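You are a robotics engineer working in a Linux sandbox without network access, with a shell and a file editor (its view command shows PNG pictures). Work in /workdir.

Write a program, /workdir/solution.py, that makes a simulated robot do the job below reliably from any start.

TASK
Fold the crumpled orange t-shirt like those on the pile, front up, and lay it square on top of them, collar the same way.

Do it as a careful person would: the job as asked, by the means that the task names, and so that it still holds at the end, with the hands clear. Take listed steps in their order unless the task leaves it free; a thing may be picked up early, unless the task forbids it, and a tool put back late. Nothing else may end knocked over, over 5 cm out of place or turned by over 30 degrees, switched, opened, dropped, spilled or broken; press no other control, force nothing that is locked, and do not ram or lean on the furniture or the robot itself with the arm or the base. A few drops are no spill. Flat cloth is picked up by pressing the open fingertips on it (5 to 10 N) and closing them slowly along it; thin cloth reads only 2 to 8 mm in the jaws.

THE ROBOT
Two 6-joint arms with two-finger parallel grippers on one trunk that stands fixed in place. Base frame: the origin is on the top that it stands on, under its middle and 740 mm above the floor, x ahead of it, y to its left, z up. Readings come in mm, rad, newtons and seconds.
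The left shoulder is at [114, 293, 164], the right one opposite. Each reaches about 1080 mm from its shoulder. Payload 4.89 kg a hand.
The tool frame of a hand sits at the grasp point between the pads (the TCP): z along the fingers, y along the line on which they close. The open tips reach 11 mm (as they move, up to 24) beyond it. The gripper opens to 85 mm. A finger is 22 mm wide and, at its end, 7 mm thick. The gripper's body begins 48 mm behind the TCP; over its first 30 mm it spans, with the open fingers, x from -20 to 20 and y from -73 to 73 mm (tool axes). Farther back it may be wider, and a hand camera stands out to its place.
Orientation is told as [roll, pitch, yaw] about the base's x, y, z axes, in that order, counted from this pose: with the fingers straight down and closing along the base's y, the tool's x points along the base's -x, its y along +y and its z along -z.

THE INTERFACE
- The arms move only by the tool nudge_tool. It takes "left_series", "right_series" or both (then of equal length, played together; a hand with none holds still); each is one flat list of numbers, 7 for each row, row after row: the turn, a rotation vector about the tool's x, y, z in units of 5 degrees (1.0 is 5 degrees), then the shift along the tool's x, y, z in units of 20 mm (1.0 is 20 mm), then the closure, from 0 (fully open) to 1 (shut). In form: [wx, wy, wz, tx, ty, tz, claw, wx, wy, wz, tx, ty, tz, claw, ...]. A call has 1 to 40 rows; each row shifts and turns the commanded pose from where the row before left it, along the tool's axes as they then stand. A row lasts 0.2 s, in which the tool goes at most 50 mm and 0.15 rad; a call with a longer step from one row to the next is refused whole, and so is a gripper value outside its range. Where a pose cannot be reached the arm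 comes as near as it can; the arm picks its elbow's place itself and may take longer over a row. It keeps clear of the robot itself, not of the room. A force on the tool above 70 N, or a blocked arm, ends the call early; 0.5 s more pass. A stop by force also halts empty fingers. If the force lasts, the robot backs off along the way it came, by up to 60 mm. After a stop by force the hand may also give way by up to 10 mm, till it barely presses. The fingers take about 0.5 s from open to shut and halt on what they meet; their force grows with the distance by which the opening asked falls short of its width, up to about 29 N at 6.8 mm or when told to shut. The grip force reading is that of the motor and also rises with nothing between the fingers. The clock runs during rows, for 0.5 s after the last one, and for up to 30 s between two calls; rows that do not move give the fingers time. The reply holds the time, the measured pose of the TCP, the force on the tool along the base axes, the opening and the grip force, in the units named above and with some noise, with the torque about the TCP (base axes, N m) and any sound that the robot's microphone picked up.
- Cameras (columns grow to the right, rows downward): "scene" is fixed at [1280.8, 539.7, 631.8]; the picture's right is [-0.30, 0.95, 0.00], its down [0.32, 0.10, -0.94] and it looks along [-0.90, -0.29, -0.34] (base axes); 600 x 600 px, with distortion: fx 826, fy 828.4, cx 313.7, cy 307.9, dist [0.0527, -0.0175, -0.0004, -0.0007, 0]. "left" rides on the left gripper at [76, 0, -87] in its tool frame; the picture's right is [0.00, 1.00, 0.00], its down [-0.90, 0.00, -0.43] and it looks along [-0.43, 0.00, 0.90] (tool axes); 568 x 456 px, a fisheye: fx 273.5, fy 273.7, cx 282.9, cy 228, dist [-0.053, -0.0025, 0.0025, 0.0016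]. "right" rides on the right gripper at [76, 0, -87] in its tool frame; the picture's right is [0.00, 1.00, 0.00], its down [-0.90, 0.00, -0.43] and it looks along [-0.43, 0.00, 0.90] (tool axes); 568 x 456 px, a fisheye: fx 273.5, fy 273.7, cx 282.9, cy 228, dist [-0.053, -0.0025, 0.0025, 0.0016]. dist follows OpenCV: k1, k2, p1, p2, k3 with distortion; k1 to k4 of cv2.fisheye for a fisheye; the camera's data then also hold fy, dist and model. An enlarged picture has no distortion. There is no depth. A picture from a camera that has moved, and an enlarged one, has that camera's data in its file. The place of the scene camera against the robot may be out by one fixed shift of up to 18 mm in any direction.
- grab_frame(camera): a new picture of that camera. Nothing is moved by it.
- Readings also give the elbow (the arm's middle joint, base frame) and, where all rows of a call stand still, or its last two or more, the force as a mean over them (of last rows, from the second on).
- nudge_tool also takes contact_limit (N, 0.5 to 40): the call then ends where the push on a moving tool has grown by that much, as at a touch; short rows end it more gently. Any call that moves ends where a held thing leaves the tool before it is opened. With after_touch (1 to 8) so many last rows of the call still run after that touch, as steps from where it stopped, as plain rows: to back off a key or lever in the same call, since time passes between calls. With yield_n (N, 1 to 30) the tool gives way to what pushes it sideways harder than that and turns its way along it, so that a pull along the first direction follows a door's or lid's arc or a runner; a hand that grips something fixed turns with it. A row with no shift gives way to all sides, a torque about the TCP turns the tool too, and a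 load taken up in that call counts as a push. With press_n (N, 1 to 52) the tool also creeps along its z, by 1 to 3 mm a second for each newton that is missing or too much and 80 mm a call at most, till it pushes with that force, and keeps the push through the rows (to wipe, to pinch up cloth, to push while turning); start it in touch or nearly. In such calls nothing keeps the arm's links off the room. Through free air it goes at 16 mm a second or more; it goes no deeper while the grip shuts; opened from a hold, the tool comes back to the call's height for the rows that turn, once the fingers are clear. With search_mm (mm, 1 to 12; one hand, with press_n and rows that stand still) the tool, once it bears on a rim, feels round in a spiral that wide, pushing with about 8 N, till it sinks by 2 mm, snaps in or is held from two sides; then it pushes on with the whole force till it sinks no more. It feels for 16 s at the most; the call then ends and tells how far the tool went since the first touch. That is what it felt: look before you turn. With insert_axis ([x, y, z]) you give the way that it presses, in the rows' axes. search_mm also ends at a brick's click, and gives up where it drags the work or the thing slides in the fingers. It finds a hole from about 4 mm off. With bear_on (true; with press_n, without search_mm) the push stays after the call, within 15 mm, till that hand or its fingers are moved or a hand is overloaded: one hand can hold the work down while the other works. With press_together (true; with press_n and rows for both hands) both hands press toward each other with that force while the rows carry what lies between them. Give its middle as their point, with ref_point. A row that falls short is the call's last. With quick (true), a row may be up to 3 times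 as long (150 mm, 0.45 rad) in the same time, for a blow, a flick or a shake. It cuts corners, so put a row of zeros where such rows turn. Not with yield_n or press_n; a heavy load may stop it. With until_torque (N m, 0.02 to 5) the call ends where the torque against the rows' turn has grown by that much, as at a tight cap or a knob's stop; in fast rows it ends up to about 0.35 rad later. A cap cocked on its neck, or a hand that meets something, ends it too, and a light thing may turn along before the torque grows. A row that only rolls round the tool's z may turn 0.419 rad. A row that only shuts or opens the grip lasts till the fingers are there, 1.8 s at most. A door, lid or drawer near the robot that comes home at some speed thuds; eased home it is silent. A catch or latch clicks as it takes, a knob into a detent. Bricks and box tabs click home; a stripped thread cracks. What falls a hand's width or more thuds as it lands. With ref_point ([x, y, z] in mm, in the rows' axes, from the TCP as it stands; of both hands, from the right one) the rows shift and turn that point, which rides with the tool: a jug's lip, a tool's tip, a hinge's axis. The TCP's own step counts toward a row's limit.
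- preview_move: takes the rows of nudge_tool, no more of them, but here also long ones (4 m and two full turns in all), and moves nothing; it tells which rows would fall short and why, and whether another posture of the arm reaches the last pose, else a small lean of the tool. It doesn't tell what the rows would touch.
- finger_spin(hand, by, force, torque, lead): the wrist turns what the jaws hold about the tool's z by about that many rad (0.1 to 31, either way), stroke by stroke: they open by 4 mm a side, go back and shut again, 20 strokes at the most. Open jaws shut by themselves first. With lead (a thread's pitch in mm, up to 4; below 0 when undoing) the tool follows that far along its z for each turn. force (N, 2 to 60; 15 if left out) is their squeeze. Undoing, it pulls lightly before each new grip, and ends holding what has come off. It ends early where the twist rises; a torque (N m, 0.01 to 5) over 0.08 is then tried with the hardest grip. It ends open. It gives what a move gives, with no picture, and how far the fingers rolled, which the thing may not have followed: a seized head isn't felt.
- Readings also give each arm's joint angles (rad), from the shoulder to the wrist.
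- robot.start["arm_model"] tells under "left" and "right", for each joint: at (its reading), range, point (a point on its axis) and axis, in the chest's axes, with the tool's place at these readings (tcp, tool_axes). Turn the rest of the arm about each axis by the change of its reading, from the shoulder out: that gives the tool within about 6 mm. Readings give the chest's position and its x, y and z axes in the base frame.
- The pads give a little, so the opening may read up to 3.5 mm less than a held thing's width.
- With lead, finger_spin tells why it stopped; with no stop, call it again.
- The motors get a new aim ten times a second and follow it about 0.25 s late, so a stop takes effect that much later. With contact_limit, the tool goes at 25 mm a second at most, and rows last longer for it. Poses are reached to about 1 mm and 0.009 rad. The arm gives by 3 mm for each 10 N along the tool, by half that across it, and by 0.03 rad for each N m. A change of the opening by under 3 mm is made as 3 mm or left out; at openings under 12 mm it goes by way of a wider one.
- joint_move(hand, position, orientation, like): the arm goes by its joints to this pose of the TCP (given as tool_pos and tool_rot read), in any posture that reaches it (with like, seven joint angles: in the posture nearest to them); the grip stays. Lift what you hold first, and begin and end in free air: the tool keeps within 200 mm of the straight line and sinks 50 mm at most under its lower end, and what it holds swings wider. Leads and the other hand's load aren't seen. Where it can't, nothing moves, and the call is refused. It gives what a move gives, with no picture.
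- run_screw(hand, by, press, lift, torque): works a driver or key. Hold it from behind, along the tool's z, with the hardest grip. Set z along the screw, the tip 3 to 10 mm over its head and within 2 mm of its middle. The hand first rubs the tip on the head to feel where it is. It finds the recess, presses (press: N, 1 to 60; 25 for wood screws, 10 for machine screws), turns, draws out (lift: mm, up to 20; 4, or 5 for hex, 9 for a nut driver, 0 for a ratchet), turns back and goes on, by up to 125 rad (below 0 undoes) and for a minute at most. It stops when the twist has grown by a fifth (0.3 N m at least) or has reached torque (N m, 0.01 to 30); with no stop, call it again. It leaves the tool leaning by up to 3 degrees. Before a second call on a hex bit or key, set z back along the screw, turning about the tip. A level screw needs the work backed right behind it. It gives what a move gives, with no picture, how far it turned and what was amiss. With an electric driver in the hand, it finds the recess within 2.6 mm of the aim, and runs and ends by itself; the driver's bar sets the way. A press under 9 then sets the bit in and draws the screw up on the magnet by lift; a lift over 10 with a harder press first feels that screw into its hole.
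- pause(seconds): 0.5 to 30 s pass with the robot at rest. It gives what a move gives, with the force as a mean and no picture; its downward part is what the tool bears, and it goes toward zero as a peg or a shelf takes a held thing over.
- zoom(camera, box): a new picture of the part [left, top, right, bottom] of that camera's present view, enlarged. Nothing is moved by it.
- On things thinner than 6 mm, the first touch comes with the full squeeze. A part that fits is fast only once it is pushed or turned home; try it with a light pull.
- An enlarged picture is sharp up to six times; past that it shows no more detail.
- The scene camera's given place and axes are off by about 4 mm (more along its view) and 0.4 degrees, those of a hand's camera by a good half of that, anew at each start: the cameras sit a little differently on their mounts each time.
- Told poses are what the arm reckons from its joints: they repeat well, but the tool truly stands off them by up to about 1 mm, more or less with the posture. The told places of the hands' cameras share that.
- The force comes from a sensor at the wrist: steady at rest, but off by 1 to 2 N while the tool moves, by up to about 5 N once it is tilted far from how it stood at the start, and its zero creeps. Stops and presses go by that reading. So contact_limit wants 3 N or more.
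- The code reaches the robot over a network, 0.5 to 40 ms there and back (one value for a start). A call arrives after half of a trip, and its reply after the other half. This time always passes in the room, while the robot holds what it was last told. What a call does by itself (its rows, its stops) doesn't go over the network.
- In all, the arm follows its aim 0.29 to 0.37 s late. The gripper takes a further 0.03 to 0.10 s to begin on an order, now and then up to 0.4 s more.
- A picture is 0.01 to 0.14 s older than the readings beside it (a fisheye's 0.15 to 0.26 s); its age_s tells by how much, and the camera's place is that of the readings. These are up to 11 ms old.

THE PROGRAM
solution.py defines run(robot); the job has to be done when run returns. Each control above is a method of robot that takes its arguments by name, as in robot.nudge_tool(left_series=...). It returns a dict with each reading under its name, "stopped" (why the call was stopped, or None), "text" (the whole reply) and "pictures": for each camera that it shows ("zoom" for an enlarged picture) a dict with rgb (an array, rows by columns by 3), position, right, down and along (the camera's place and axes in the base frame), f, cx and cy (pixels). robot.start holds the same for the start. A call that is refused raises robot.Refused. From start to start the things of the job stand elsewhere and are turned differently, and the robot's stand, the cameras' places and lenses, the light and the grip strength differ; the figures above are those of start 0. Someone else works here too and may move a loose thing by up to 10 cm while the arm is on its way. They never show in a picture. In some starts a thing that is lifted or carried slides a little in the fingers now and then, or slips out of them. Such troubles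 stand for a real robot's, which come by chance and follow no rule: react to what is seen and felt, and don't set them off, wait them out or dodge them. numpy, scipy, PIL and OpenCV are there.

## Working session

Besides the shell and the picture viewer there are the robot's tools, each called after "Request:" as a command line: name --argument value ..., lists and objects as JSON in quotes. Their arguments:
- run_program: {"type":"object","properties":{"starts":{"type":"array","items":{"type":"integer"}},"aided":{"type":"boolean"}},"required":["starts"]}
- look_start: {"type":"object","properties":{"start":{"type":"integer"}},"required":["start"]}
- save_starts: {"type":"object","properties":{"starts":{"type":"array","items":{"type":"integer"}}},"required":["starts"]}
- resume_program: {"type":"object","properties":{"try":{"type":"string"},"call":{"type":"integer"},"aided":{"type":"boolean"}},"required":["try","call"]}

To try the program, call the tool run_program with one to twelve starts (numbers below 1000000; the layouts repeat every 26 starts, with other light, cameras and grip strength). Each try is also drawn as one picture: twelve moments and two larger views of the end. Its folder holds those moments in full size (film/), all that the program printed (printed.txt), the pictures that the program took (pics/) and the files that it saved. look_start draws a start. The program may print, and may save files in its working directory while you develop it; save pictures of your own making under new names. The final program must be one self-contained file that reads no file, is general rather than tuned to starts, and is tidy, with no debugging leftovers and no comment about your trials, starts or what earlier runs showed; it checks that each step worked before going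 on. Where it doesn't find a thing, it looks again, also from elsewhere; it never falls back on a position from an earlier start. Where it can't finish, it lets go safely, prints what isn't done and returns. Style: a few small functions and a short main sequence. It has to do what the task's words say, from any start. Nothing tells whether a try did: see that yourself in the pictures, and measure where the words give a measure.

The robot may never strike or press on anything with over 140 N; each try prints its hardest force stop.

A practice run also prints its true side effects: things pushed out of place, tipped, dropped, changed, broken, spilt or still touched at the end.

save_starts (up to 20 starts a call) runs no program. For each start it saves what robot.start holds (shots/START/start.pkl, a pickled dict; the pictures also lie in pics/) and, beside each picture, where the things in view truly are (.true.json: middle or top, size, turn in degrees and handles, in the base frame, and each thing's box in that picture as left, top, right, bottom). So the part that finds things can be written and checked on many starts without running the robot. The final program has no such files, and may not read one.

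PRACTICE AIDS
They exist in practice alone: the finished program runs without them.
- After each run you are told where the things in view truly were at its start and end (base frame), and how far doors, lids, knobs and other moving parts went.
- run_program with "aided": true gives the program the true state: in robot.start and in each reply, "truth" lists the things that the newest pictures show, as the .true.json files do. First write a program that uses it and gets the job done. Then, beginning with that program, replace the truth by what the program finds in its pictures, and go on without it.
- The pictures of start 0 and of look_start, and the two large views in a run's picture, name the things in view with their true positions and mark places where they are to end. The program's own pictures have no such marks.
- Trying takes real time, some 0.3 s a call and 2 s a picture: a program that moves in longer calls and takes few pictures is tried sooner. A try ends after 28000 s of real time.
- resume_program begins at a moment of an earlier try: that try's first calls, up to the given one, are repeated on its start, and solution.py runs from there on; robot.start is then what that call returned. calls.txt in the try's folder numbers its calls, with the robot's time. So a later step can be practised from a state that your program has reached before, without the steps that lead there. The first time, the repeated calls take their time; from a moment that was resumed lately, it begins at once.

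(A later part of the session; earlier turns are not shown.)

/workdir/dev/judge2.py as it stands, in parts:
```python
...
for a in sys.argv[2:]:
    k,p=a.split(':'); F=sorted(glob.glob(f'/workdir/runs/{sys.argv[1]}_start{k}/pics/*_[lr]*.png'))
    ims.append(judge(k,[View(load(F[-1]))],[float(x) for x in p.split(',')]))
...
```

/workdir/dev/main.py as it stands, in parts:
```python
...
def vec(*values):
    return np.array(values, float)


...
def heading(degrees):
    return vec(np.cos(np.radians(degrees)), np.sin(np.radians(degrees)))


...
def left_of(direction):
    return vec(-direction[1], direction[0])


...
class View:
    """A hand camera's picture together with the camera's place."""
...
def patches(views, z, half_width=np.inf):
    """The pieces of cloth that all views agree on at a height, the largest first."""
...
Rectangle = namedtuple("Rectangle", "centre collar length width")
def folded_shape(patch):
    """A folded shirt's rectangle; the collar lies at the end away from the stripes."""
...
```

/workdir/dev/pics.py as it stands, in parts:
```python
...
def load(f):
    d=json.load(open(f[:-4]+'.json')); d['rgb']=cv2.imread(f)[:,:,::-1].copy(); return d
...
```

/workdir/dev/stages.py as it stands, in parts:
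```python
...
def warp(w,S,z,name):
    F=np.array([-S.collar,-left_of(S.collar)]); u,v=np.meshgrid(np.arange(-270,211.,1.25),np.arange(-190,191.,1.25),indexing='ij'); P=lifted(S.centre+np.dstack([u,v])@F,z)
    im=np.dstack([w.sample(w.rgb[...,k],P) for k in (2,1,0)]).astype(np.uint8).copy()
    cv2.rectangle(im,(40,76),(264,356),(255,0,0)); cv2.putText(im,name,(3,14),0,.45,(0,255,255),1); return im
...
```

```bash
cd /workdir && python dev/judge.py '029_*'
```

```text
132 356x293 top +19 end -13 sides -2 +15 median sides [-8. -3.] fill 0.86 top_z 85.0
135 352x276 top +3 end -1 sides +2 -6 median sides [-2. -9.] fill 0.92 top_z 77.0
138 356x303 top +17 end -11 sides +9 +14 median sides [-7.  3.] fill 0.86 top_z 84.0
141 382x274 top +34 end -2 sides -10 +4 median sides [-13.  -1.] fill 0.89 top_z 83.0
143 400x278 top +55 end -5 sides +1 -3 median sides [-9. -5.] fill 0.87 top_z 83.0
147 353x308 top +14 end -11 sides +40 -12 median sides [ 12. -14.] fill 0.85 top_z 82.0
149 348x285 top +4 end -6 sides +6 -1 median sides [-11.  -4.] fill 0.89 top_z 86.0
153 389x284 top +55 end -16 sides +0 +4 median sides [-8. -3.] fill 0.92 top_z 86.0
175 344x288 top +4 end -10 sides +13 -5 median sides [-4. -9.] fill 0.89 top_z 89.0
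179 395x288 top +18 end +27 sides +9 -1 median sides [ 0. -5.] fill 0.87 top_z 81.0
```

View /workdir/view/b.png

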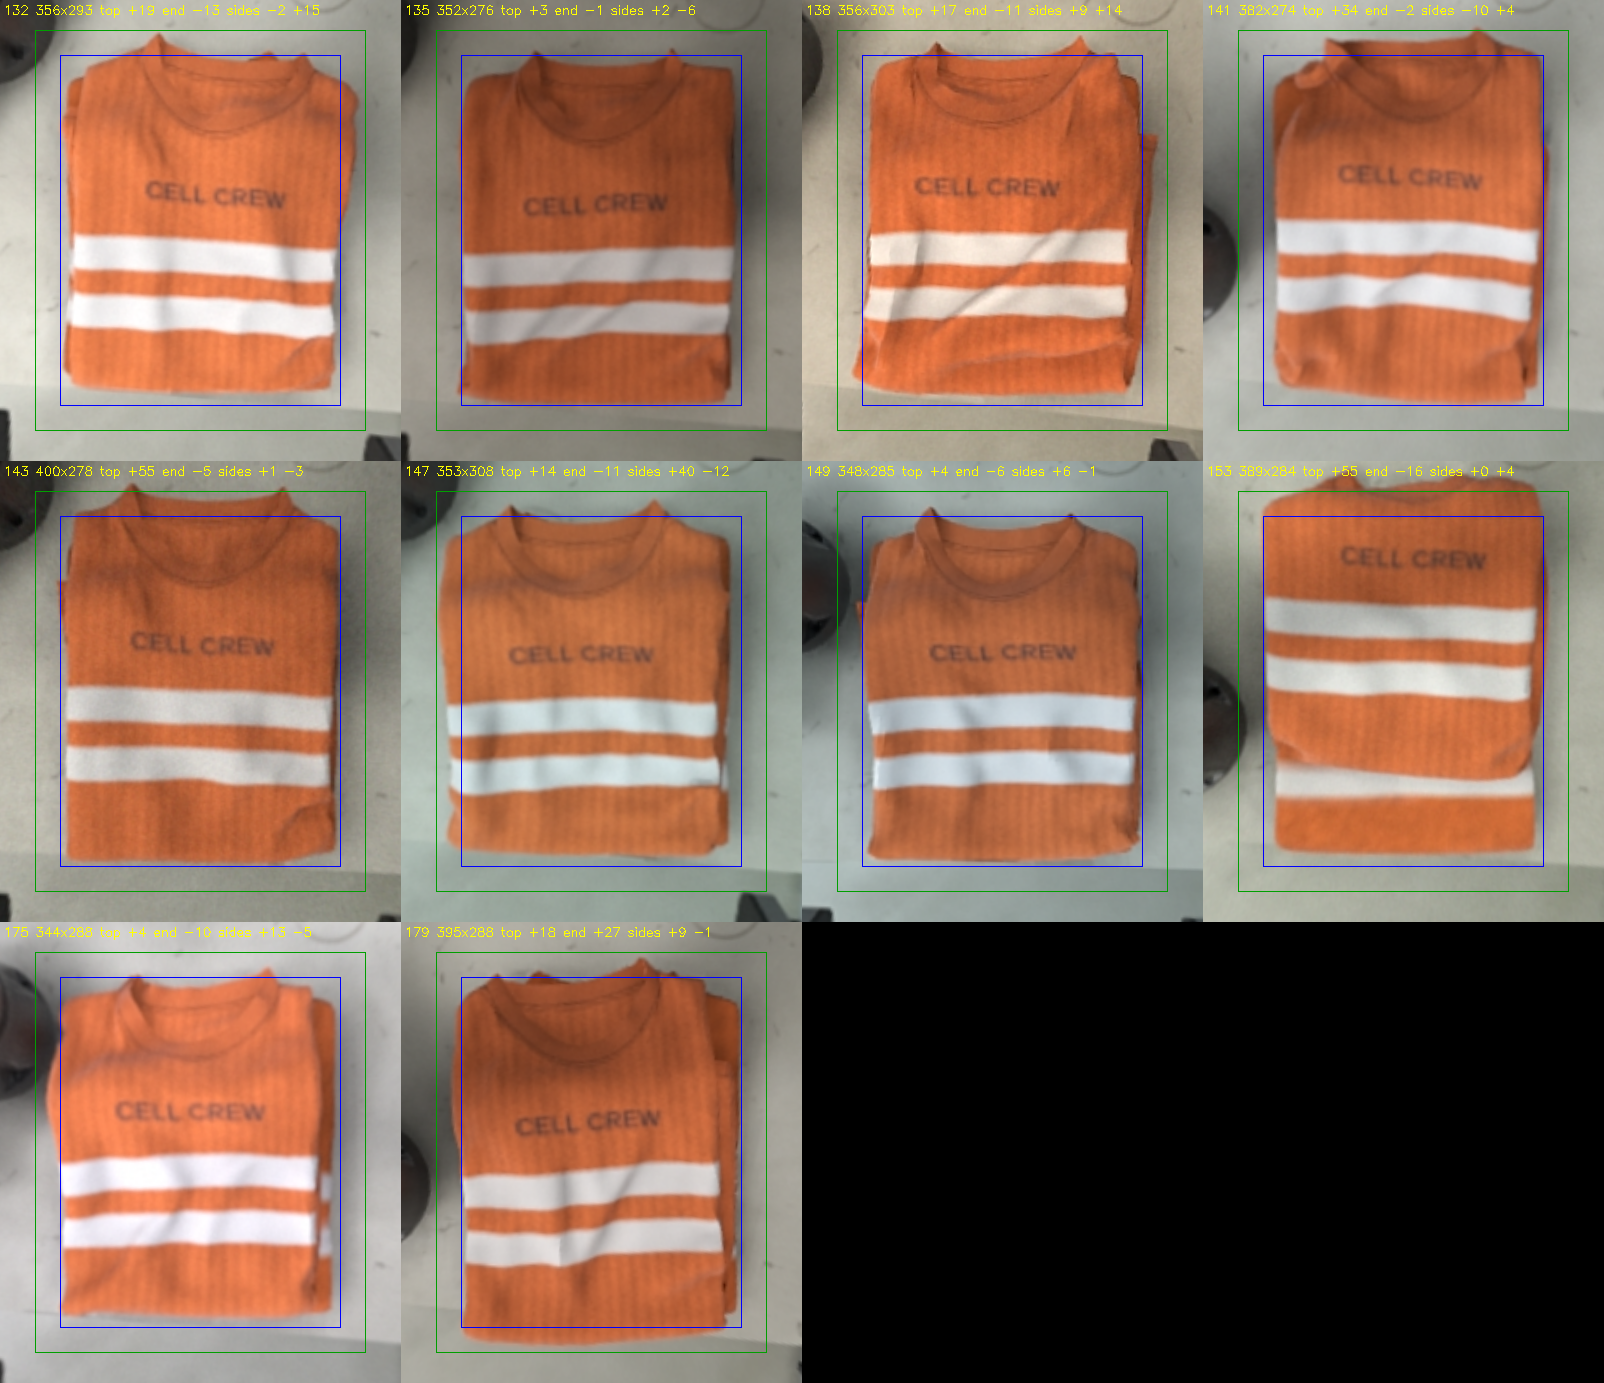

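```bash
cd /workdir && for k in 175 149 179 141 132 147; do echo "=== $k"; grep -n -E "== (draw_pile|push_pile|take_packet|lay_on|pull_str|lies_sq|clear_up)|pile_under|folded_shape" runs/029_start$k/log.txt | tail -16 | cut -c1-170; done; cat dev/stages.py
```

```text
=== 175
91:== draw_pile_near
94:  folded_shape -> Rectangle(centre=([163.7, 673.6]), collar=([-1., -0.]), length=352.3, width=282.0)
95:== push_pile
100:  pile_under -> Rectangle(centre=([275.2, 675.9]), collar=([-1., -0.]), length=352.3, width=282.0)
101:== push_pile
106:  pile_under -> Rectangle(centre=([316.3, 679.2]), collar=([-1., -0.]), length=352.3, width=282.0)
107:== take_packet
111:  folded_shape -> Rectangle(centre=([238.4, -53.3]), collar=([ 0.1, -1. ]), length=372.0, width=266.8)
116:== lay_on_pile
123:== push_pile
128:  pile_under -> Rectangle(centre=([264.2, 672.4]), collar=([-1., -0.]), length=352.3, width=282.0)
129:== pull_straight
137:== lies_square
144:== clear_up
146:== push_pile
151:  pile_under -> Rectangle(centre=([160.2, 663.2]), collar=([-1. , -0.1]), length=352.3, width=282.0)
=== 149
196:== draw_pile_near
200:  folded_shape -> Rectangle(centre=([164., 672.]), collar=([-1., 0.]), length=352.0, width=280.0)
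201:== push_pile
206:  pile_under -> Rectangle(centre=([275. , 676.2]), collar=([-1., -0.]), length=352.0, width=280.0)
207:== push_pile
212:  pile_under -> Rectangle(centre=([319., 671.]), collar=([-1., 0.]), length=352.0, width=280.0)
213:== take_packet
217:  folded_shape -> Rectangle(centre=([244., -39.]), collar=([-0., -1.]), length=370.0, width=276.0)
222:== lay_on_pile
229:== push_pile
234:  pile_under -> Rectangle(centre=([265.1, 671.5]), collar=([-1., 0.]), length=352.0, width=280.0)
235:== pull_straight
243:== lies_square
250:== clear_up
252:== push_pile
257:  pile_under -> Rectangle(centre=([161.1, 669.9]), collar=([-1., -0.]), length=352.0, width=280.0)
=== 179
93:  folded_shape -> Rectangle(centre=([265.5, -6.1]), collar=([-0.1, -1. ]), length=660.4, width=261.3)
99:  folded_shape -> Rectangle(centre=([266.6, -5.2]), collar=([-0.1, -1. ]), length=662.2, width=260.6)
107:== draw_pile_near
110:  folded_shape -> Rectangle(centre=([ 139.4, -677.1]), collar=([1., 0.]), length=363.4, width=282.6)
111:== push_pile
116:  pile_under -> Rectangle(centre=([ 328.4, -667.3]), collar=([1. , 0.1]), length=363.4, width=282.6)
117:== take_packet
121:  folded_shape -> Rectangle(centre=([271.9, 11.8]), collar=([0.1, 1. ]), length=376.7, width=274.2)
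126:== lay_on_pile
133:== push_pile
138:  pile_under -> Rectangle(centre=([ 391.4, -665.2]), collar=([1. , 0.1]), length=363.4, width=282.6)
139:== pull_straight
149:== lies_square
156:== clear_up
158:== push_pile
163:  pile_under -> Rectangle(centre=([ 115.3, -674. ]), collar=([1. , 0.1]), length=363.4, width=282.6)
=== 141
216:  folded_shape -> Rectangle(centre=([260.8, 3.8]), collar=([-0., -1.]), length=665.9, width=247.8)
222:  folded_shape -> Rectangle(centre=([260.4, 4.4]), collar=([-0., -1.]), length=665.3, width=250.1)
230:== draw_pile_near
233:  folded_shape -> Rectangle(centre=([ 138.6, -675.8]), collar=([1., 0.]), length=357.6, width=278.4)
234:== push_pile
239:  pile_under -> Rectangle(centre=([ 338.6, -670.1]), collar=([1., 0.]), length=357.6, width=278.4)
240:== take_packet
244:  folded_shape -> Rectangle(centre=([264.2, 29.1]), collar=([0., 1.]), length=382.9, width=265.9)
249:== lay_on_pile
255:== push_pile
260:  pile_under -> Rectangle(centre=([ 393.2, -664.9]), collar=([1. , 0.1]), length=357.6, width=278.4)
261:== pull_straight
271:== lies_square
278:== clear_up
280:== push_pile
285:  pile_under -> Rectangle(centre=([ 131.5, -694.2]), collar=([1., 0.]), length=357.6, width=278.4)
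=== 132
75:  folded_shape -> Rectangle(centre=([258.8, 0.1]), collar=([-0.1, 1. ]), length=665.5, width=257.5)
81:  folded_shape -> Rectangle(centre=([258.9, -1. ]), collar=([-0.1, 1. ]), length=667.2, width=258.2)
88:== draw_pile_near
91:  folded_shape -> Rectangle(centre=([261.4, 672.6]), collar=([-1., -0.]), length=353.5, width=279.8)
92:== push_pile
97:  pile_under -> Rectangle(centre=([372.4, 675. ]), collar=([-1., -0.]), length=353.5, width=279.8)
98:== take_packet
102:  folded_shape -> Rectangle(centre=([256.9, -27.1]), collar=([ 0.1, -1. ]), length=359.3, width=281.3)
107:== lay_on_pile
115:== push_pile
120:  pile_under -> Rectangle(centre=([264.6, 670. ]), collar=([-1. , -0.1]), length=353.5, width=279.8)
121:== pull_straight
129:== lies_square
136:== clear_up
138:== push_pile
142:  pile_under -> Rectangle(centre=([263.8, 670.8]), collar=([-1. , -0.1]), length=353.5, width=279.8)
=== 147
75:  folded_shape -> Rectangle(centre=([252.1, -2.2]), collar=([-0., 1.]), length=678.5, width=256.0)
81:  folded_shape -> Rectangle(centre=([253.1, -3.1]), collar=([-0., 1.]), length=676.5, width=256.2)
88:== draw_pile_near
91:  folded_shape -> Rectangle(centre=([260. , 669.2]), collar=([-1., -0.]), length=353.7, width=279.1)
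92:== push_pile
97:  pile_under -> Rectangle(centre=([369.4, 673.3]), collar=([-1., -0.]), length=353.7, width=279.1)
98:== take_packet
102:  folded_shape -> Rectangle(centre=([251.7, -35.9]), collar=([ 0.1, -1. ]), length=374.5, width=279.3)
107:== lay_on_pile
115:== push_pile
120:  pile_under -> Rectangle(centre=([261.5, 663.9]), collar=([-1. , -0.1]), length=353.7, width=279.1)
121:== pull_straight
129:== lies_square
136:== clear_up
138:== push_pile
142:  pile_under -> Rectangle(centre=([260.9, 657.1]), collar=([-1. , -0.1]), length=353.7, width=279.1)
"""stages.py run starts : packet, laid, pulled and final views of a tidy run, in the measured frames"""
import sys; sys.path.insert(0,'/workdir/dev')
from judge import *; from pics import load
np.set_printoptions(suppress=True,precision=1,linewidth=200)
def warp(w,S,z,name):
    F=np.array([-S.collar,-left_of(S.collar)]); u,v=np.meshgrid(np.arange(-270,211.,1.25),np.arange(-190,191.,1.25),indexing='ij'); P=lifted(S.centre+np.dstack([u,v])@F,z)
    im=np.dstack([w.sample(w.rgb[...,k],P) for k in (2,1,0)]).astype(np.uint8).copy()
    cv2.rectangle(im,(40,76),(264,356),(255,0,0)); cv2.putText(im,name,(3,14),0,.45,(0,255,255),1); return im
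def top(v,z): return max([p for p in patches([v],z) if abs(p.centre[1])>480],key=lambda p:len(p.stripes))
def chain(run,k):
    F=sorted(glob.glob(f'/workdir/runs/{run}_start{k}/pics/*_[lr]*.png')); N=[int(os.path.basename(f)[:3]) for f in F]
    i=max(i for i in range(len(F)-1) if 'left' in F[i] and 'right' in F[i+1] and N[i+1]==N[i]+1)
    return [View(load(f)) for f in F[i-1:]]
if __name__=='__main__':
  cols=[]
  for k in sys.argv[2:]:
    V=chain(sys.argv[1],k); t=top(V[0],39); A=folded_shape(top(V[0],33))._replace(length=352); A=pile_under(t,A)
    pk=folded_shape(patches(V[1:3],10,560)[0]); t=top(V[3],39)
    B=pile_under(t,A._replace(centre=t.centre-25*A.collar)); t=top(V[-1],39); C=pile_under(t,B._replace(centre=t.centre))
    d=lambda S:f'{S.centre.round()} {bearing_of(S.collar)%360:.1f}'
    print(k,'near',d(A),'packet',d(pk),f'{pk.length:.0f}x{pk.width:.0f}','back',d(B),'end',d(C),len(V))
    cols.append(np.vstack([warp(V[2],pk,15,k+' packet'),warp(V[4],B,52,'laid'),warp(V[5],B,52,'pulled'),warp(V[-1],C,52,'end')]))
  cv2.imwrite('/workdir/view/b.png',np.hstack(cols))
```

```bash
cd /workdir && cat > dev/piletrack.py <<'E'
"""piletrack.py runglob: true pile pose and shirt's neck/corners (pile frame) at each picture of the stacking"""
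import sys,glob,pickle,os; sys.path.insert(0,'/workdir/dev')
from main import *
np.set_printoptions(suppress=True,precision=0,linewidth=200)
for r in sorted(glob.glob('/workdir/runs/'+sys.argv[1])):
    print('==',r.split('/')[-1]); on=False
    for f in sorted(glob.glob(r+'/p*.pkl'),key=lambda f:int(os.path.basename(f).split('_')[0][1:])):
        n=os.path.basename(f)
        on|='draw_pile' in n
        if not on or 'zoom' in n: continue
        d=pickle.load(open(f,'rb'))
        P=[t for t in d.get('things') or [] if 'folded' in t['name'] and t['centre'][2]>20]
        if not P: continue
        p=P[-1]; c=heading(p['yaw']+90); F=np.array([c,left_of(c)]); t=d['truth']
        s=''
        if t and abs(t['neck'][1])>450: s=f"neck {F@(np.array(t['neck'][:2])-p['centre'][:2])} corners {[(F@(np.array(q[:2])-p['centre'][:2])).round().tolist() for q in t['own_corners']]}"
        print(f"{n[:-4]:28s}",np.array(p['centre'][:2]),round(p['yaw'],1),s)
        if 'inspect' in n: break
E
python dev/piletrack.py '029_*'
```

```text
== 029_start132
p18_left_draw_pile_near      [261. 674.] 91.0 
p19_left_push_pile           [376. 678.] 92.0 
p22_left_push_pile           [267. 671.] 94.0 neck [183. -10.] corners [[205.0, 74.0], [214.0, -17.0], [197.0, 67.0], [193.0, -67.0]]
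p23_left_pull_straight       [267. 671.] 94.0 neck [183. -10.] corners [[205.0, 74.0], [214.0, -17.0], [197.0, 67.0], [193.0, -67.0]]
p24_left_lies_square         [267. 671.] 94.0 neck [163. -30.] corners [[106.0, 58.0], [97.0, -35.0], [65.0, 54.0], [39.0, -81.0]]
p25_left_push_pile           [267. 671.] 94.0 neck [163. -30.] corners [[106.0, 58.0], [98.0, -35.0], [66.0, 54.0], [40.0, -81.0]]
p26_left_inspect             [267. 671.] 94.0 neck [163. -30.] corners [[106.0, 58.0], [98.0, -35.0], [66.0, 54.0], [40.0, -81.0]]
== 029_start134
== 029_start135
p28_left_draw_pile_near      [262. 724.] 91.0 
p29_left_push_pile           [367. 719.] 92.0 
p32_left_push_pile           [252. 715.] 94.0 neck [184. -10.] corners [[196.0, 59.0], [207.0, -26.0], [193.0, 60.0], [193.0, -61.0]]
p33_left_pull_straight       [252. 715.] 94.0 neck [184. -10.] corners [[196.0, 59.0], [207.0, -26.0], [193.0, 60.0], [193.0, -61.0]]
p34_left_lies_square         [252. 715.] 94.0 neck [163.  -9.] corners [[109.0, 51.0], [102.0, -30.0], [53.0, 60.0], [42.0, -65.0]]
p35_left_push_pile           [252. 715.] 94.0 neck [163. -10.] corners [[109.0, 51.0], [102.0, -30.0], [54.0, 60.0], [43.0, -65.0]]
p36_left_inspect             [252. 715.] 94.0 neck [163. -10.] corners [[109.0, 51.0], [102.0, -30.0], [54.0, 60.0], [43.0, -65.0]]
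== 029_start138
p28_left_draw_pile_near      [212. 724.] 91.0 
p29_left_push_pile           [330. 720.] 92.0 
p32_left_push_pile           [246. 717.] 94.0 neck [189. -11.] corners [[208.0, 50.0], [201.0, -78.0], [163.0, 49.0], [186.0, -85.0]]
p33_left_pull_straight       [246. 717.] 94.0 neck [189. -11.] corners [[208.0, 50.0], [201.0, -78.0], [163.0, 49.0], [186.0, -85.0]]
p34_left_lies_square         [246. 717.] 94.0 neck [178. -11.] corners [[110.0, 36.0], [97.0, -87.0], [52.0, 41.0], [66.0, -89.0]]
p35_left_pull_straight       [246. 717.] 94.0 neck [178. -11.] corners [[110.0, 36.0], [97.0, -87.0], [52.0, 41.0], [66.0, -89.0]]
p36_left_lies_square         [246. 717.] 94.0 neck [161.  -4.] corners [[94.0, 39.0], [86.0, -85.0], [38.0, 42.0], [53.0, -85.0]]
p37_left_push_pile           [205. 713.] 96.0 neck [161.  -8.] corners [[94.0, 36.0], [84.0, -87.0], [40.0, 42.0], [52.0, -86.0]]
p38_left_inspect             [205. 713.] 96.0 neck [161.  -8.] corners [[94.0, 36.0], [84.0, -87.0], [40.0, 42.0], [52.0, -86.0]]
== 029_start141
p46_right_push_pile          [ 334. -669.] -87.0 
p49_right_push_pile          [ 387. -666.] -86.0 neck [205.   7.] corners [[215.0, 48.0], [205.0, -46.0], [213.0, 79.0], [195.0, -69.0]]
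p50_right_pull_straight      [ 387. -666.] -86.0 neck [205.   7.] corners [[215.0, 48.0], [205.0, -46.0], [213.0, 79.0], [195.0, -69.0]]
p51_right_lies_square        [ 387. -666.] -86.0 neck [187.  -0.] corners [[93.0, 43.0], [79.0, -53.0], [88.0, 74.0], [60.0, -73.0]]
p53_right_inspect            [ 134. -679.] -85.0 neck [185.  -2.] corners [[95.0, 42.0], [79.0, -53.0], [91.0, 72.0], [61.0, -75.0]]
== 029_start143
p18_left_draw_pile_near      [262. 674.] 91.0 
p19_left_push_pile           [378. 677.] 92.0 
p22_left_push_pile           [266. 671.] 93.0 neck [185.  -4.] corners [[215.0, 54.0], [208.0, -20.0], [201.0, 64.0], [187.0, -77.0]]
p23_left_pull_straight       [266. 671.] 93.0 neck [185.  -4.] corners [[215.0, 54.0], [208.0, -20.0], [201.0, 64.0], [187.0, -77.0]]
p24_left_lies_square         [266. 671.] 93.0 neck [184.  -4.] corners [[101.0, 65.0], [100.0, -10.0], [70.0, 75.0], [53.0, -73.0]]
p25_left_push_pile           [266. 671.] 93.0 neck [184.  -4.] corners [[100.0, 66.0], [100.0, -10.0], [70.0, 75.0], [53.0, -73.0]]
p26_left_inspect             [266. 671.] 93.0 neck [184.  -4.] corners [[100.0, 66.0], [100.0, -10.0], [70.0, 75.0], [53.0, -73.0]]
== 029_start145
== 029_start147
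p18_left_draw_pile_near      [261. 674.] 91.0 
p19_left_push_pile           [376. 679.] 93.0 
p22_left_push_pile           [267. 667.] 95.0 neck [182.  11.] corners [[214.0, 68.0], [224.0, -23.0], [201.0, 74.0], [204.0, -51.0]]
p23_left_pull_straight       [267. 667.] 95.0 neck [182.  11.] corners [[214.0, 68.0], [224.0, -23.0], [201.0, 74.0], [204.0, -51.0]]
p24_left_lies_square         [267. 667.] 95.0 neck [159.  15.] corners [[92.0, 65.0], [76.0, -25.0], [47.0, 77.0], [46.0, -51.0]]
p25_left_push_pile           [267. 667.] 95.0 neck [159.  15.] corners [[92.0, 65.0], [76.0, -25.0], [47.0, 77.0], [46.0, -51.0]]
p26_left_inspect             [267. 667.] 95.0 neck [159.  15.] corners [[92.0, 65.0], [76.0, -25.0], [47.0, 77.0], [46.0, -51.0]]
== 029_start149
p35_left_push_pile           [278. 677.] 92.0 
p36_left_push_pile           [319. 669.] 90.0 
p39_left_push_pile           [268. 669.] 90.0 neck [170.  -6.] corners [[154.0, 75.0], [167.0, -44.0], [135.0, 57.0], [137.0, -75.0]]
p40_left_pull_straight       [268. 669.] 90.0 neck [170.  -6.] corners [[154.0, 75.0], [167.0, -44.0], [135.0, 57.0], [137.0, -75.0]]
p41_left_lies_square         [269. 669.] 90.0 neck [156.   2.] corners [[85.0, 82.0], [88.0, -37.0], [55.0, 67.0], [42.0, -67.0]]
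p42_left_push_pile           [163. 667.] 91.0 neck [157.   0.] corners [[85.0, 82.0], [89.0, -37.0], [57.0, 67.0], [43.0, -68.0]]
p43_left_inspect             [163. 667.] 91.0 neck [157.   0.] corners [[85.0, 82.0], [89.0, -37.0], [57.0, 67.0], [43.0, -68.0]]
== 029_start153
p34_right_push_pile          [ 333. -654.] -81.0 
p37_right_push_pile          [ 408. -652.] -82.0 neck [161.  10.] corners [[187.0, 68.0], [201.0, -35.0], [185.0, 73.0], [160.0, -51.0]]
p38_right_pull_straight      [ 408. -652.] -82.0 neck [161.  10.] corners [[187.0, 68.0], [201.0, -35.0], [185.0, 73.0], [160.0, -51.0]]
p39_right_pull_straight      [ 408. -652.] -82.0 neck [166.   8.] corners [[186.0, 67.0], [200.0, -37.0], [183.0, 70.0], [159.0, -51.0]]
p40_right_pull_straight      [ 408. -652.] -82.0 neck [167.   7.] corners [[185.0, 66.0], [198.0, -37.0], [180.0, 70.0], [156.0, -51.0]]
p41_right_lies_square        [ 408. -652.] -82.0 neck [168.   6.] corners [[183.0, 65.0], [197.0, -38.0], [176.0, 69.0], [154.0, -51.0]]
p42_right_pull_straight      [ 408. -652.] -82.0 neck [168.   6.] corners [[183.0, 65.0], [197.0, -38.0], [176.0, 69.0], [154.0, -51.0]]
p43_right_pull_straight      [ 408. -652.] -82.0 neck [169.   5.] corners [[182.0, 65.0], [196.0, -39.0], [174.0, 69.0], [152.0, -51.0]]
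p44_right_pull_straight      [ 408. -652.] -82.0 neck [171.   4.] corners [[179.0, 65.0], [192.0, -40.0], [171.0, 68.0], [148.0, -51.0]]
p45_right_lies_square        [ 408. -652.] -82.0 neck [173.   2.] corners [[177.0, 64.0], [191.0, -41.0], [168.0, 68.0], [145.0, -51.0]]
p46_right_push_pile          [ 131. -665.] -86.0 neck [192.  -2.] corners [[172.0, 65.0], [187.0, -39.0], [163.0, 69.0], [143.0, -50.0]]
p47_right_inspect            [ 131. -665.] -86.0 neck [192.  -2.] corners [[172.0, 65.0], [187.0, -39.0], [163.0, 69.0], [143.0, -50.0]]
== 029_start175
p18_left_draw_pile_near      [161. 674.] 91.0 
p19_left_push_pile           [280. 679.] 93.0 
p20_left_push_pile           [320. 677.] 92.0 
p23_left_push_pile           [268. 673.] 92.0 neck [163. -12.] corners [[158.0, 53.0], [155.0, -23.0], [127.0, 75.0], [124.0, -76.0]]
p24_left_pull_straight       [268. 673.] 92.0 neck [163. -12.] corners [[158.0, 53.0], [155.0, -23.0], [127.0, 75.0], [124.0, -76.0]]
p25_left_lies_square         [268. 673.] 92.0 neck [157.   6.] corners [[74.0, 72.0], [82.0, -8.0], [26.0, 95.0], [53.0, -61.0]]
p26_left_push_pile           [162. 664.] 95.0 neck [158.   4.] corners [[74.0, 71.0], [82.0, -9.0], [28.0, 94.0], [53.0, -62.0]]
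p27_left_inspect             [162. 664.] 95.0 neck [158.   4.] corners [[74.0, 71.0], [82.0, -9.0], [28.0, 94.0], [53.0, -62.0]]
== 029_start179
p23_right_push_pile          [ 321. -668.] -87.0 
p26_right_push_pile          [ 385. -665.] -85.0 neck [198. -12.] corners [[215.0, 56.0], [211.0, -42.0], [202.0, 77.0], [192.0, -60.0]]
p27_right_pull_straight      [ 385. -665.] -85.0 neck [198. -12.] corners [[215.0, 56.0], [211.0, -42.0], [202.0, 77.0], [192.0, -60.0]]
p28_right_lies_square        [ 385. -665.] -85.0 neck [163.  38.] corners [[69.0, 81.0], [86.0, -18.0], [48.0, 103.0], [52.0, -36.0]]
p30_right_inspect            [ 139. -680.] -84.0 neck [164.  35.] corners [[70.0, 80.0], [85.0, -18.0], [49.0, 103.0], [51.0, -37.0]]
```

```bash
cd /workdir && for k in 132 135 138 141 143 147 149 153 175 179; do echo "=== $k"; grep -E "take_packet ->" runs/029_start$k/log.txt | tail -1; awk '/== pull_straight/,/== lies_square/' runs/029_start$k/log.txt | grep -E "mv" | cut -c1-130 | head -7; done; python - <<'E'
import pickle,glob
d=pickle.load(open(glob.glob('/workdir/runs/029_start132/p18*')[0],'rb'))
for t in d['things']:
    if 'folded' in t['name']: print(t)
E
```

```text
=== 132
  take_packet -> (Rectangle(centre=([256.9, -27.1]), collar=([ 0.1, -1. ]), length=359.3, width=281.3), {'left': (73.9), 'right': (76.8)})
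  #79 mv3 t=159.2 r=2606 L[406 670 440] F[1.1 0.  0.5] w83.5 
  #81 mv13 t=163.0 r=2648 L[264 786  70] F[-0.2  0.   1.9] w50.4 R[302 540  62] F[ 1.2  0.9 -0.6] w50.4 
  #82 mv6 t=165.5 r=2709 L[262 784  71] F[-0.4 -1.3  8.3] w3.6 R[302 538  59] F[ 1.4  0.9 -0.9] w2.3 
  #83 mv10 t=168.3 r=2773 L[418 794  72] F[-2.9 -0.4  5.7] w3.6 R[442 543  70] F[-0.8  0.1 -1.5] w2.3 
  #84 mv9 t=170.8 r=2802 L[418 794 200] F[ 0.5  0.  -0.5] w60.8 R[460 495 170] F[-0.3  0.6 -1.5] w59.6 
  #85 mv9 t=173.4 r=2804 R[451   1 432] F[1.4 0.3 0.4] w84.8 
=== 135
  take_packet -> (Rectangle(centre=([260.5, -40.8]), collar=([ 0.1, -1. ]), length=364.3, width=275.3), {'left': (72.9), 'right': (59.3)})
  #112 mv3 t=221.0 r=3174 L[395 716 440] F[0.9 0.3 0.6] w84.0 
  #114 mv13 t=224.7 r=3190 L[259 821  71] F[ 0.6 -0.6  2.6] w50.4 R[264 581  64] F[-1.5 -0.9  0.8] w49.6 
  #115 mv6 t=226.6 r=3222 L[257 820  72] F[ 1.5 -2.1  4.8] w8.0 R[266 580  64] F[-1.2 -0.3  2.3] w6.4 
  #116 mv10 t=229.5 r=3274 L[407 829  74] F[-1.3 -1.2  1.9] w6.8 R[422 579  70] F[-2.1 -0.6  1.6] w6.0 
  #117 mv9 t=232.0 r=3298 L[406 809 200] F[ 0.1 -0.7 -0.7] w60.4 R[430 527 169] F[-0.8 -1.1  0.2] w60.4 
  #118 mv9 t=235.4 r=3302 R[450   2 431] F[-0.4 -0.1  0.2] w85.2 
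=== 138
  take_packet -> (Rectangle(centre=([270.2, -24.1]), collar=([ 0.1, -1. ]), length=381.7, width=271.9), {'left': (106.1), 'right': (88.1)})
  #112 mv3 t=223.8 r=3067 L[379 716 441] F[-0.2  0.2  1.5] w83.9 
  #114 mv14 t=227.7 r=3084 L[280 836  69] F[0.  0.2 3.3] w50.7 R[287 589  65] F[0.  1.2 1.6] w49.5 
  #115 mv6 t=230.1 r=3126 L[281 837  71] F[-0.6 -1.3  7.7] w7.4 R[286 586  64] F[0.9 2.2 2.7] w3.5 
  #116 mv10 t=233.7 r=3187 L[392 841  72] F[-3.2 -1.6  4.5] w7.4 R[409 582  69] F[-1.7  2.8  0.7] w3.1 
  #117 mv9 t=236.1 r=3213 L[392 840 201] F[ 0.   0.1 -0.3] w60.8 R[418 532 169] F[-0.6  1.7  0. ] w60.1 
  #118 mv9 t=238.7 r=3216 R[449   1 432] F[1.  0.4 0.2] w85.0 
  #121 mv3 t=242.5 r=3220 L[380 717 440] F[-0.5  0.1  1.2] w85.0 
=== 141
  take_packet -> (Rectangle(centre=([264.2, 29.1]), collar=([0., 1.]), length=382.9, width=265.9), {'left': (103.4), 'right': (94.2)})
  #177 mv3 t=331.1 r=4362 R[ 533 -665  440] F[ 0.1 -1.1  0.3] w85.1 
  #179 mv13 t=334.5 r=4375 L[ 362 -553   68] F[2.  0.8 3.5] w49.9 R[ 375 -801   68] F[0.  0.2 0.5] w50.8 
  #180 mv6 t=336.9 r=4409 L[ 364 -550   66] F[ 4.  -1.5  6.3] w3.3 R[ 374 -803   69] F[1.1 1.2 4.3] w5.9 
  #181 mv10 t=340.5 r=4456 L[ 231 -544   68] F[3.1 0.7 0.6] w3.3 R[ 248 -793   72] F[ 2.7 -1.   4.1] w4.4 
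  #182 mv9 t=343.2 r=4484 L[ 263 -504  167] F[ 1.7  0.5 -0.9] w59.6 R[ 268 -792  196] F[ 1.1 -1.5  0.1] w60.5 
  #183 mv8 t=345.6 r=4486 L[450  -1 432] F[ 0.6 -0.2 -0.5] w85.1 
=== 143
  take_packet -> (Rectangle(centre=([271.1, -35. ]), collar=([ 0., -1.]), length=380.4, width=272.7), {'left': (93.0), 'right': (82.0)})
  #80 mv3 t=161.5 r=2410 L[404 673 440] F[ 0.1  1.1 -1.1] w85.1 
  #82 mv12 t=165.1 r=2430 L[287 789  73] F[-0.7 -0.3  3.6] w50.6 R[286 551  67] F[ 0.  -0.5 -1.9] w50.6 
  #83 mv6 t=166.9 r=2491 L[288 789  72] F[-1.3 -2.5  5.6] w6.7 R[288 549  64] F[-0.2  0.6 -1.9] w4.5 
  #84 mv10 t=169.9 r=2575 L[418 788  74] F[-3.9 -0.5  2.1] w6.7 R[441 545  69] F[-1.  -0.3 -2.9] w4.5 
  #85 mv9 t=172.4 r=2613 L[419 768 199] F[-2.  -0.3 -0.2] w60.5 R[459 497 170] F[ 0.  -0.9 -2.9] w60.2 
  #86 mv9 t=174.8 r=2615 R[452   0 431] F[-0.6  0.8 -0.4] w84.8 
=== 147
  take_packet -> (Rectangle(centre=([251.7, -35.9]), collar=([ 0.1, -1. ]), length=374.5, width=279.3), {'left': (86.1), 'right': (70.7)})
  #79 mv3 t=158.9 r=2603 L[402 664 440] F[-0.3 -0.3  0.1] w83.6 
  #81 mv13 t=162.8 r=2678 L[268 764  72] F[-0.8 -1.4  1.9] w50.4 R[275 528  63] F[ 3.1 -4.   5.9] w50.4 
  #82 mv6 t=165.2 r=2746 L[268 763  73] F[ 0.7 -3.9  8.3] w6.6 R[281 529  62] F[5.  0.1 6.7] w5.9 
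  #83 mv11 t=168.1 r=2822 L[414 778  75] F[-5.3 -3.5  8.4] w5.2 R[441 540  69] F[2.3 0.1 3.4] w4.9 
  #84 mv9 t=170.5 r=2856 L[415 748 194] F[-1.5 -0.7  0. ] w60.5 R[462 493 168] F[ 3.3 -1.5  0.8] w60.5 
  #85 mv8 t=173.0 r=2859 R[450   0 432] F[ 0.  -0.6  0.3] w85.0 
=== 149
  take_packet -> (Rectangle(centre=([244., -39.]), collar=([-0., -1.]), length=370.0, width=276.0), {'left': (84.2), 'right': (75.7)})
  #154 mv3 t=307.4 r=4028 L[405 672 440] F[ 0.   0.4 -0.1] w85.2 
  #156 mv13 t=311.8 r=4056 L[315 801  69] F[ 1.2 -0.1  2.6] w50.4 R[321 552  64] F[ 0.2 -0.4  1.4] w50.4 
  #157 mv6 t=314.3 r=4100 L[316 802  71] F[-0.7 -1.   8.1] w4.0 R[321 549  63] F[0.1 0.1 2. ] w6.8 
  #158 mv9 t=316.8 r=4145 L[425 786  72] F[-1.3 -0.1  3.3] w4.0 R[432 533  70] F[-1.2  0.   0.8] w6.8 
  #159 mv9 t=319.3 r=4168 L[424 786 201] F[ 0.2 -0.2  0.1] w60.0 R[443 483 171] F[-0.4  0.3  0.6] w60.4 
  #160 mv9 t=322.0 r=4171 R[450  -1 430] F[0.5 0.7 0.6] w85.2 
=== 153
  take_packet -> (Rectangle(centre=([262.8, 45.4]), collar=([-0., 1.]), length=382.6, width=273.3), {'left': (92.5), 'right': (86.3)})
  #136 mv3 t=261.4 r=3432 R[ 540 -652  440] F[-0.3  0.4 -0.5] w85.1 
  #138 mv13 t=265.0 r=3446 L[ 333 -529   66] F[0.8 2.4 1.5] w49.9 R[ 376 -773   69] F[0.  0.6 1. ] w49.9 
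  #139 mv6 t=266.8 r=3472 L[ 335 -527   64] F[1.1 1.4 2.2] w0.0 R[ 376 -776   70] F[0.7 2.4 6.7] w7.6 
  #140 mv7 t=269.0 r=3517 L[ 340 -474  132] F[ 0.3  1.4 -0.5] w40.0 R[ 376 -776  168] F[-0.8 -0.1 -1.1] w40.5 
  #141 mv7 t=271.0 r=3520 R[ 541 -653  440] F[ 0.2 -0.5 -0.6] w84.9 
  #143 mv9 t=273.8 r=3540 L[ 333 -530   66] F[-0.3  2.5  2.4] w49.9 R[ 364 -777   68] F[-0.3  0.   2.3] w49.9 
  #144 mv6 t=275.7 r=3589 L[ 333 -526   63] F[0.4 1.1 2. ] w0.0 R[ 364 -778   71] F[3.  2.2 7.6] w8.1 
=== 175
  take_packet -> (Rectangle(centre=([238.4, -53.3]), collar=([ 0.1, -1. ]), length=372.0, width=266.8), {'left': (88.0), 'right': (77.9)})
  #82 mv3 t=165.2 r=2581 L[404 673 440] F[-0.6  0.6  0.4] w85.3 
  #84 mv13 t=168.8 r=2600 L[318 801  69] F[-1.2  0.4  2.1] w50.3 R[304 551  65] F[ 1.3 -0.7  2.4] w50.0 
  #85 mv6 t=171.3 r=2661 L[317 802  69] F[-0.7 -0.5  3.1] w6.8 R[306 549  66] F[-0.7 -1.3  4.5] w7.1 
  #86 mv10 t=174.0 r=2717 L[419 796  72] F[-1.3  0.6  0.5] w5.4 R[440 543  68] F[-0.4 -0.6  2.6] w7.1 
  #87 mv9 t=176.5 r=2751 L[419 795 202] F[-0.6  0.2  0.2] w60.9 R[460 495 168] F[ 1.2 -0.7  0.4] w60.5 
  #88 mv9 t=179.0 r=2753 R[450   0 431] F[ 0.2  0.  -0.1] w85.3 
=== 179
  take_packet -> (Rectangle(centre=([271.9, 11.8]), collar=([0.1, 1. ]), length=376.7, width=274.2), {'left': (95.2), 'right': (90.7)})
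  #91 mv3 t=179.6 r=2688 R[ 531 -665  441] F[ 0.3 -1.1  1.6] w84.7 
  #93 mv13 t=183.3 r=2710 L[ 397 -553   64] F[-1.7  1.4  2. ] w49.6 R[ 373 -805   68] F[ 0.  -0.3  1.8] w50.5 
  #94 mv6 t=185.1 r=2751 L[ 396 -552   66] F[-1.1  1.   1.7] w6.4 R[ 370 -805   69] F[-0.1  0.   3.2] w7.5 
  #95 mv11 t=189.3 r=2842 L[ 228 -548   70] F[-0.9  1.6  0.4] w6.4 R[ 245 -794   72] F[ 2.5 -0.2  5.8] w4.9 
  #96 mv9 t=192.1 r=2892 L[ 265 -511  171] F[-2.6  1.8  0.3] w59.7 R[ 265 -794  197] F[-1.  -0.7  0.9] w60.0 
  #97 mv8 t=194.5 r=2895 L[450   1 430] F[-0.1  0.  -0.3] w85.3 
{'name': 'folded orange t-shirt', 'centre': [261.0, 674.0, 29.0], 'size': [286.0, 372.0, 20.0], 'yaw': 91.0, 'tilt': 0, 'foot_top_z': [20.0, 39.0]}
```

```bash
cd /workdir && cat > dev/pulls.py <<'E'
"""pulls.py run starts : packet, laid and pulled views with the fingertips' places, in the true pile's frame"""
import sys,glob,pickle,os,re; sys.path.insert(0,'/workdir/dev')
from main import *
from stages import warp
cols=[]
for k in sys.argv[2:]:
    r=f'/workdir/runs/{sys.argv[1]}_start{k}'
    ld=lambda pat,i=0: pickle.load(open(sorted(glob.glob(f'{r}/p*_{pat}.pkl'))[i],'rb'))
    a,b=ld('pull_straight'),ld('lies_square')
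    pv=[View(ld('take_packet',i)) for i in (-2,-1)]; pk=folded_shape(patches(pv,10,560)[0])
    p=[t for t in a['things'] if 'folded' in t['name'] and t['centre'][2]>20][-1]; c=heading(p['yaw']+90)
    S=Rectangle(vec(*p['centre'][:2])-8*c,c,0,0)
    cols.append(np.vstack([warp(pv[0],pk,15,k+' packet'),warp(View(a),S,48,'laid'),warp(View(b),S,52,'pulled')]))
cv2.imwrite('/workdir/view/b.png',np.hstack(cols))
E
python dev/pulls.py 029 132 179 175 153 143 141
```

```text
(no output)
```

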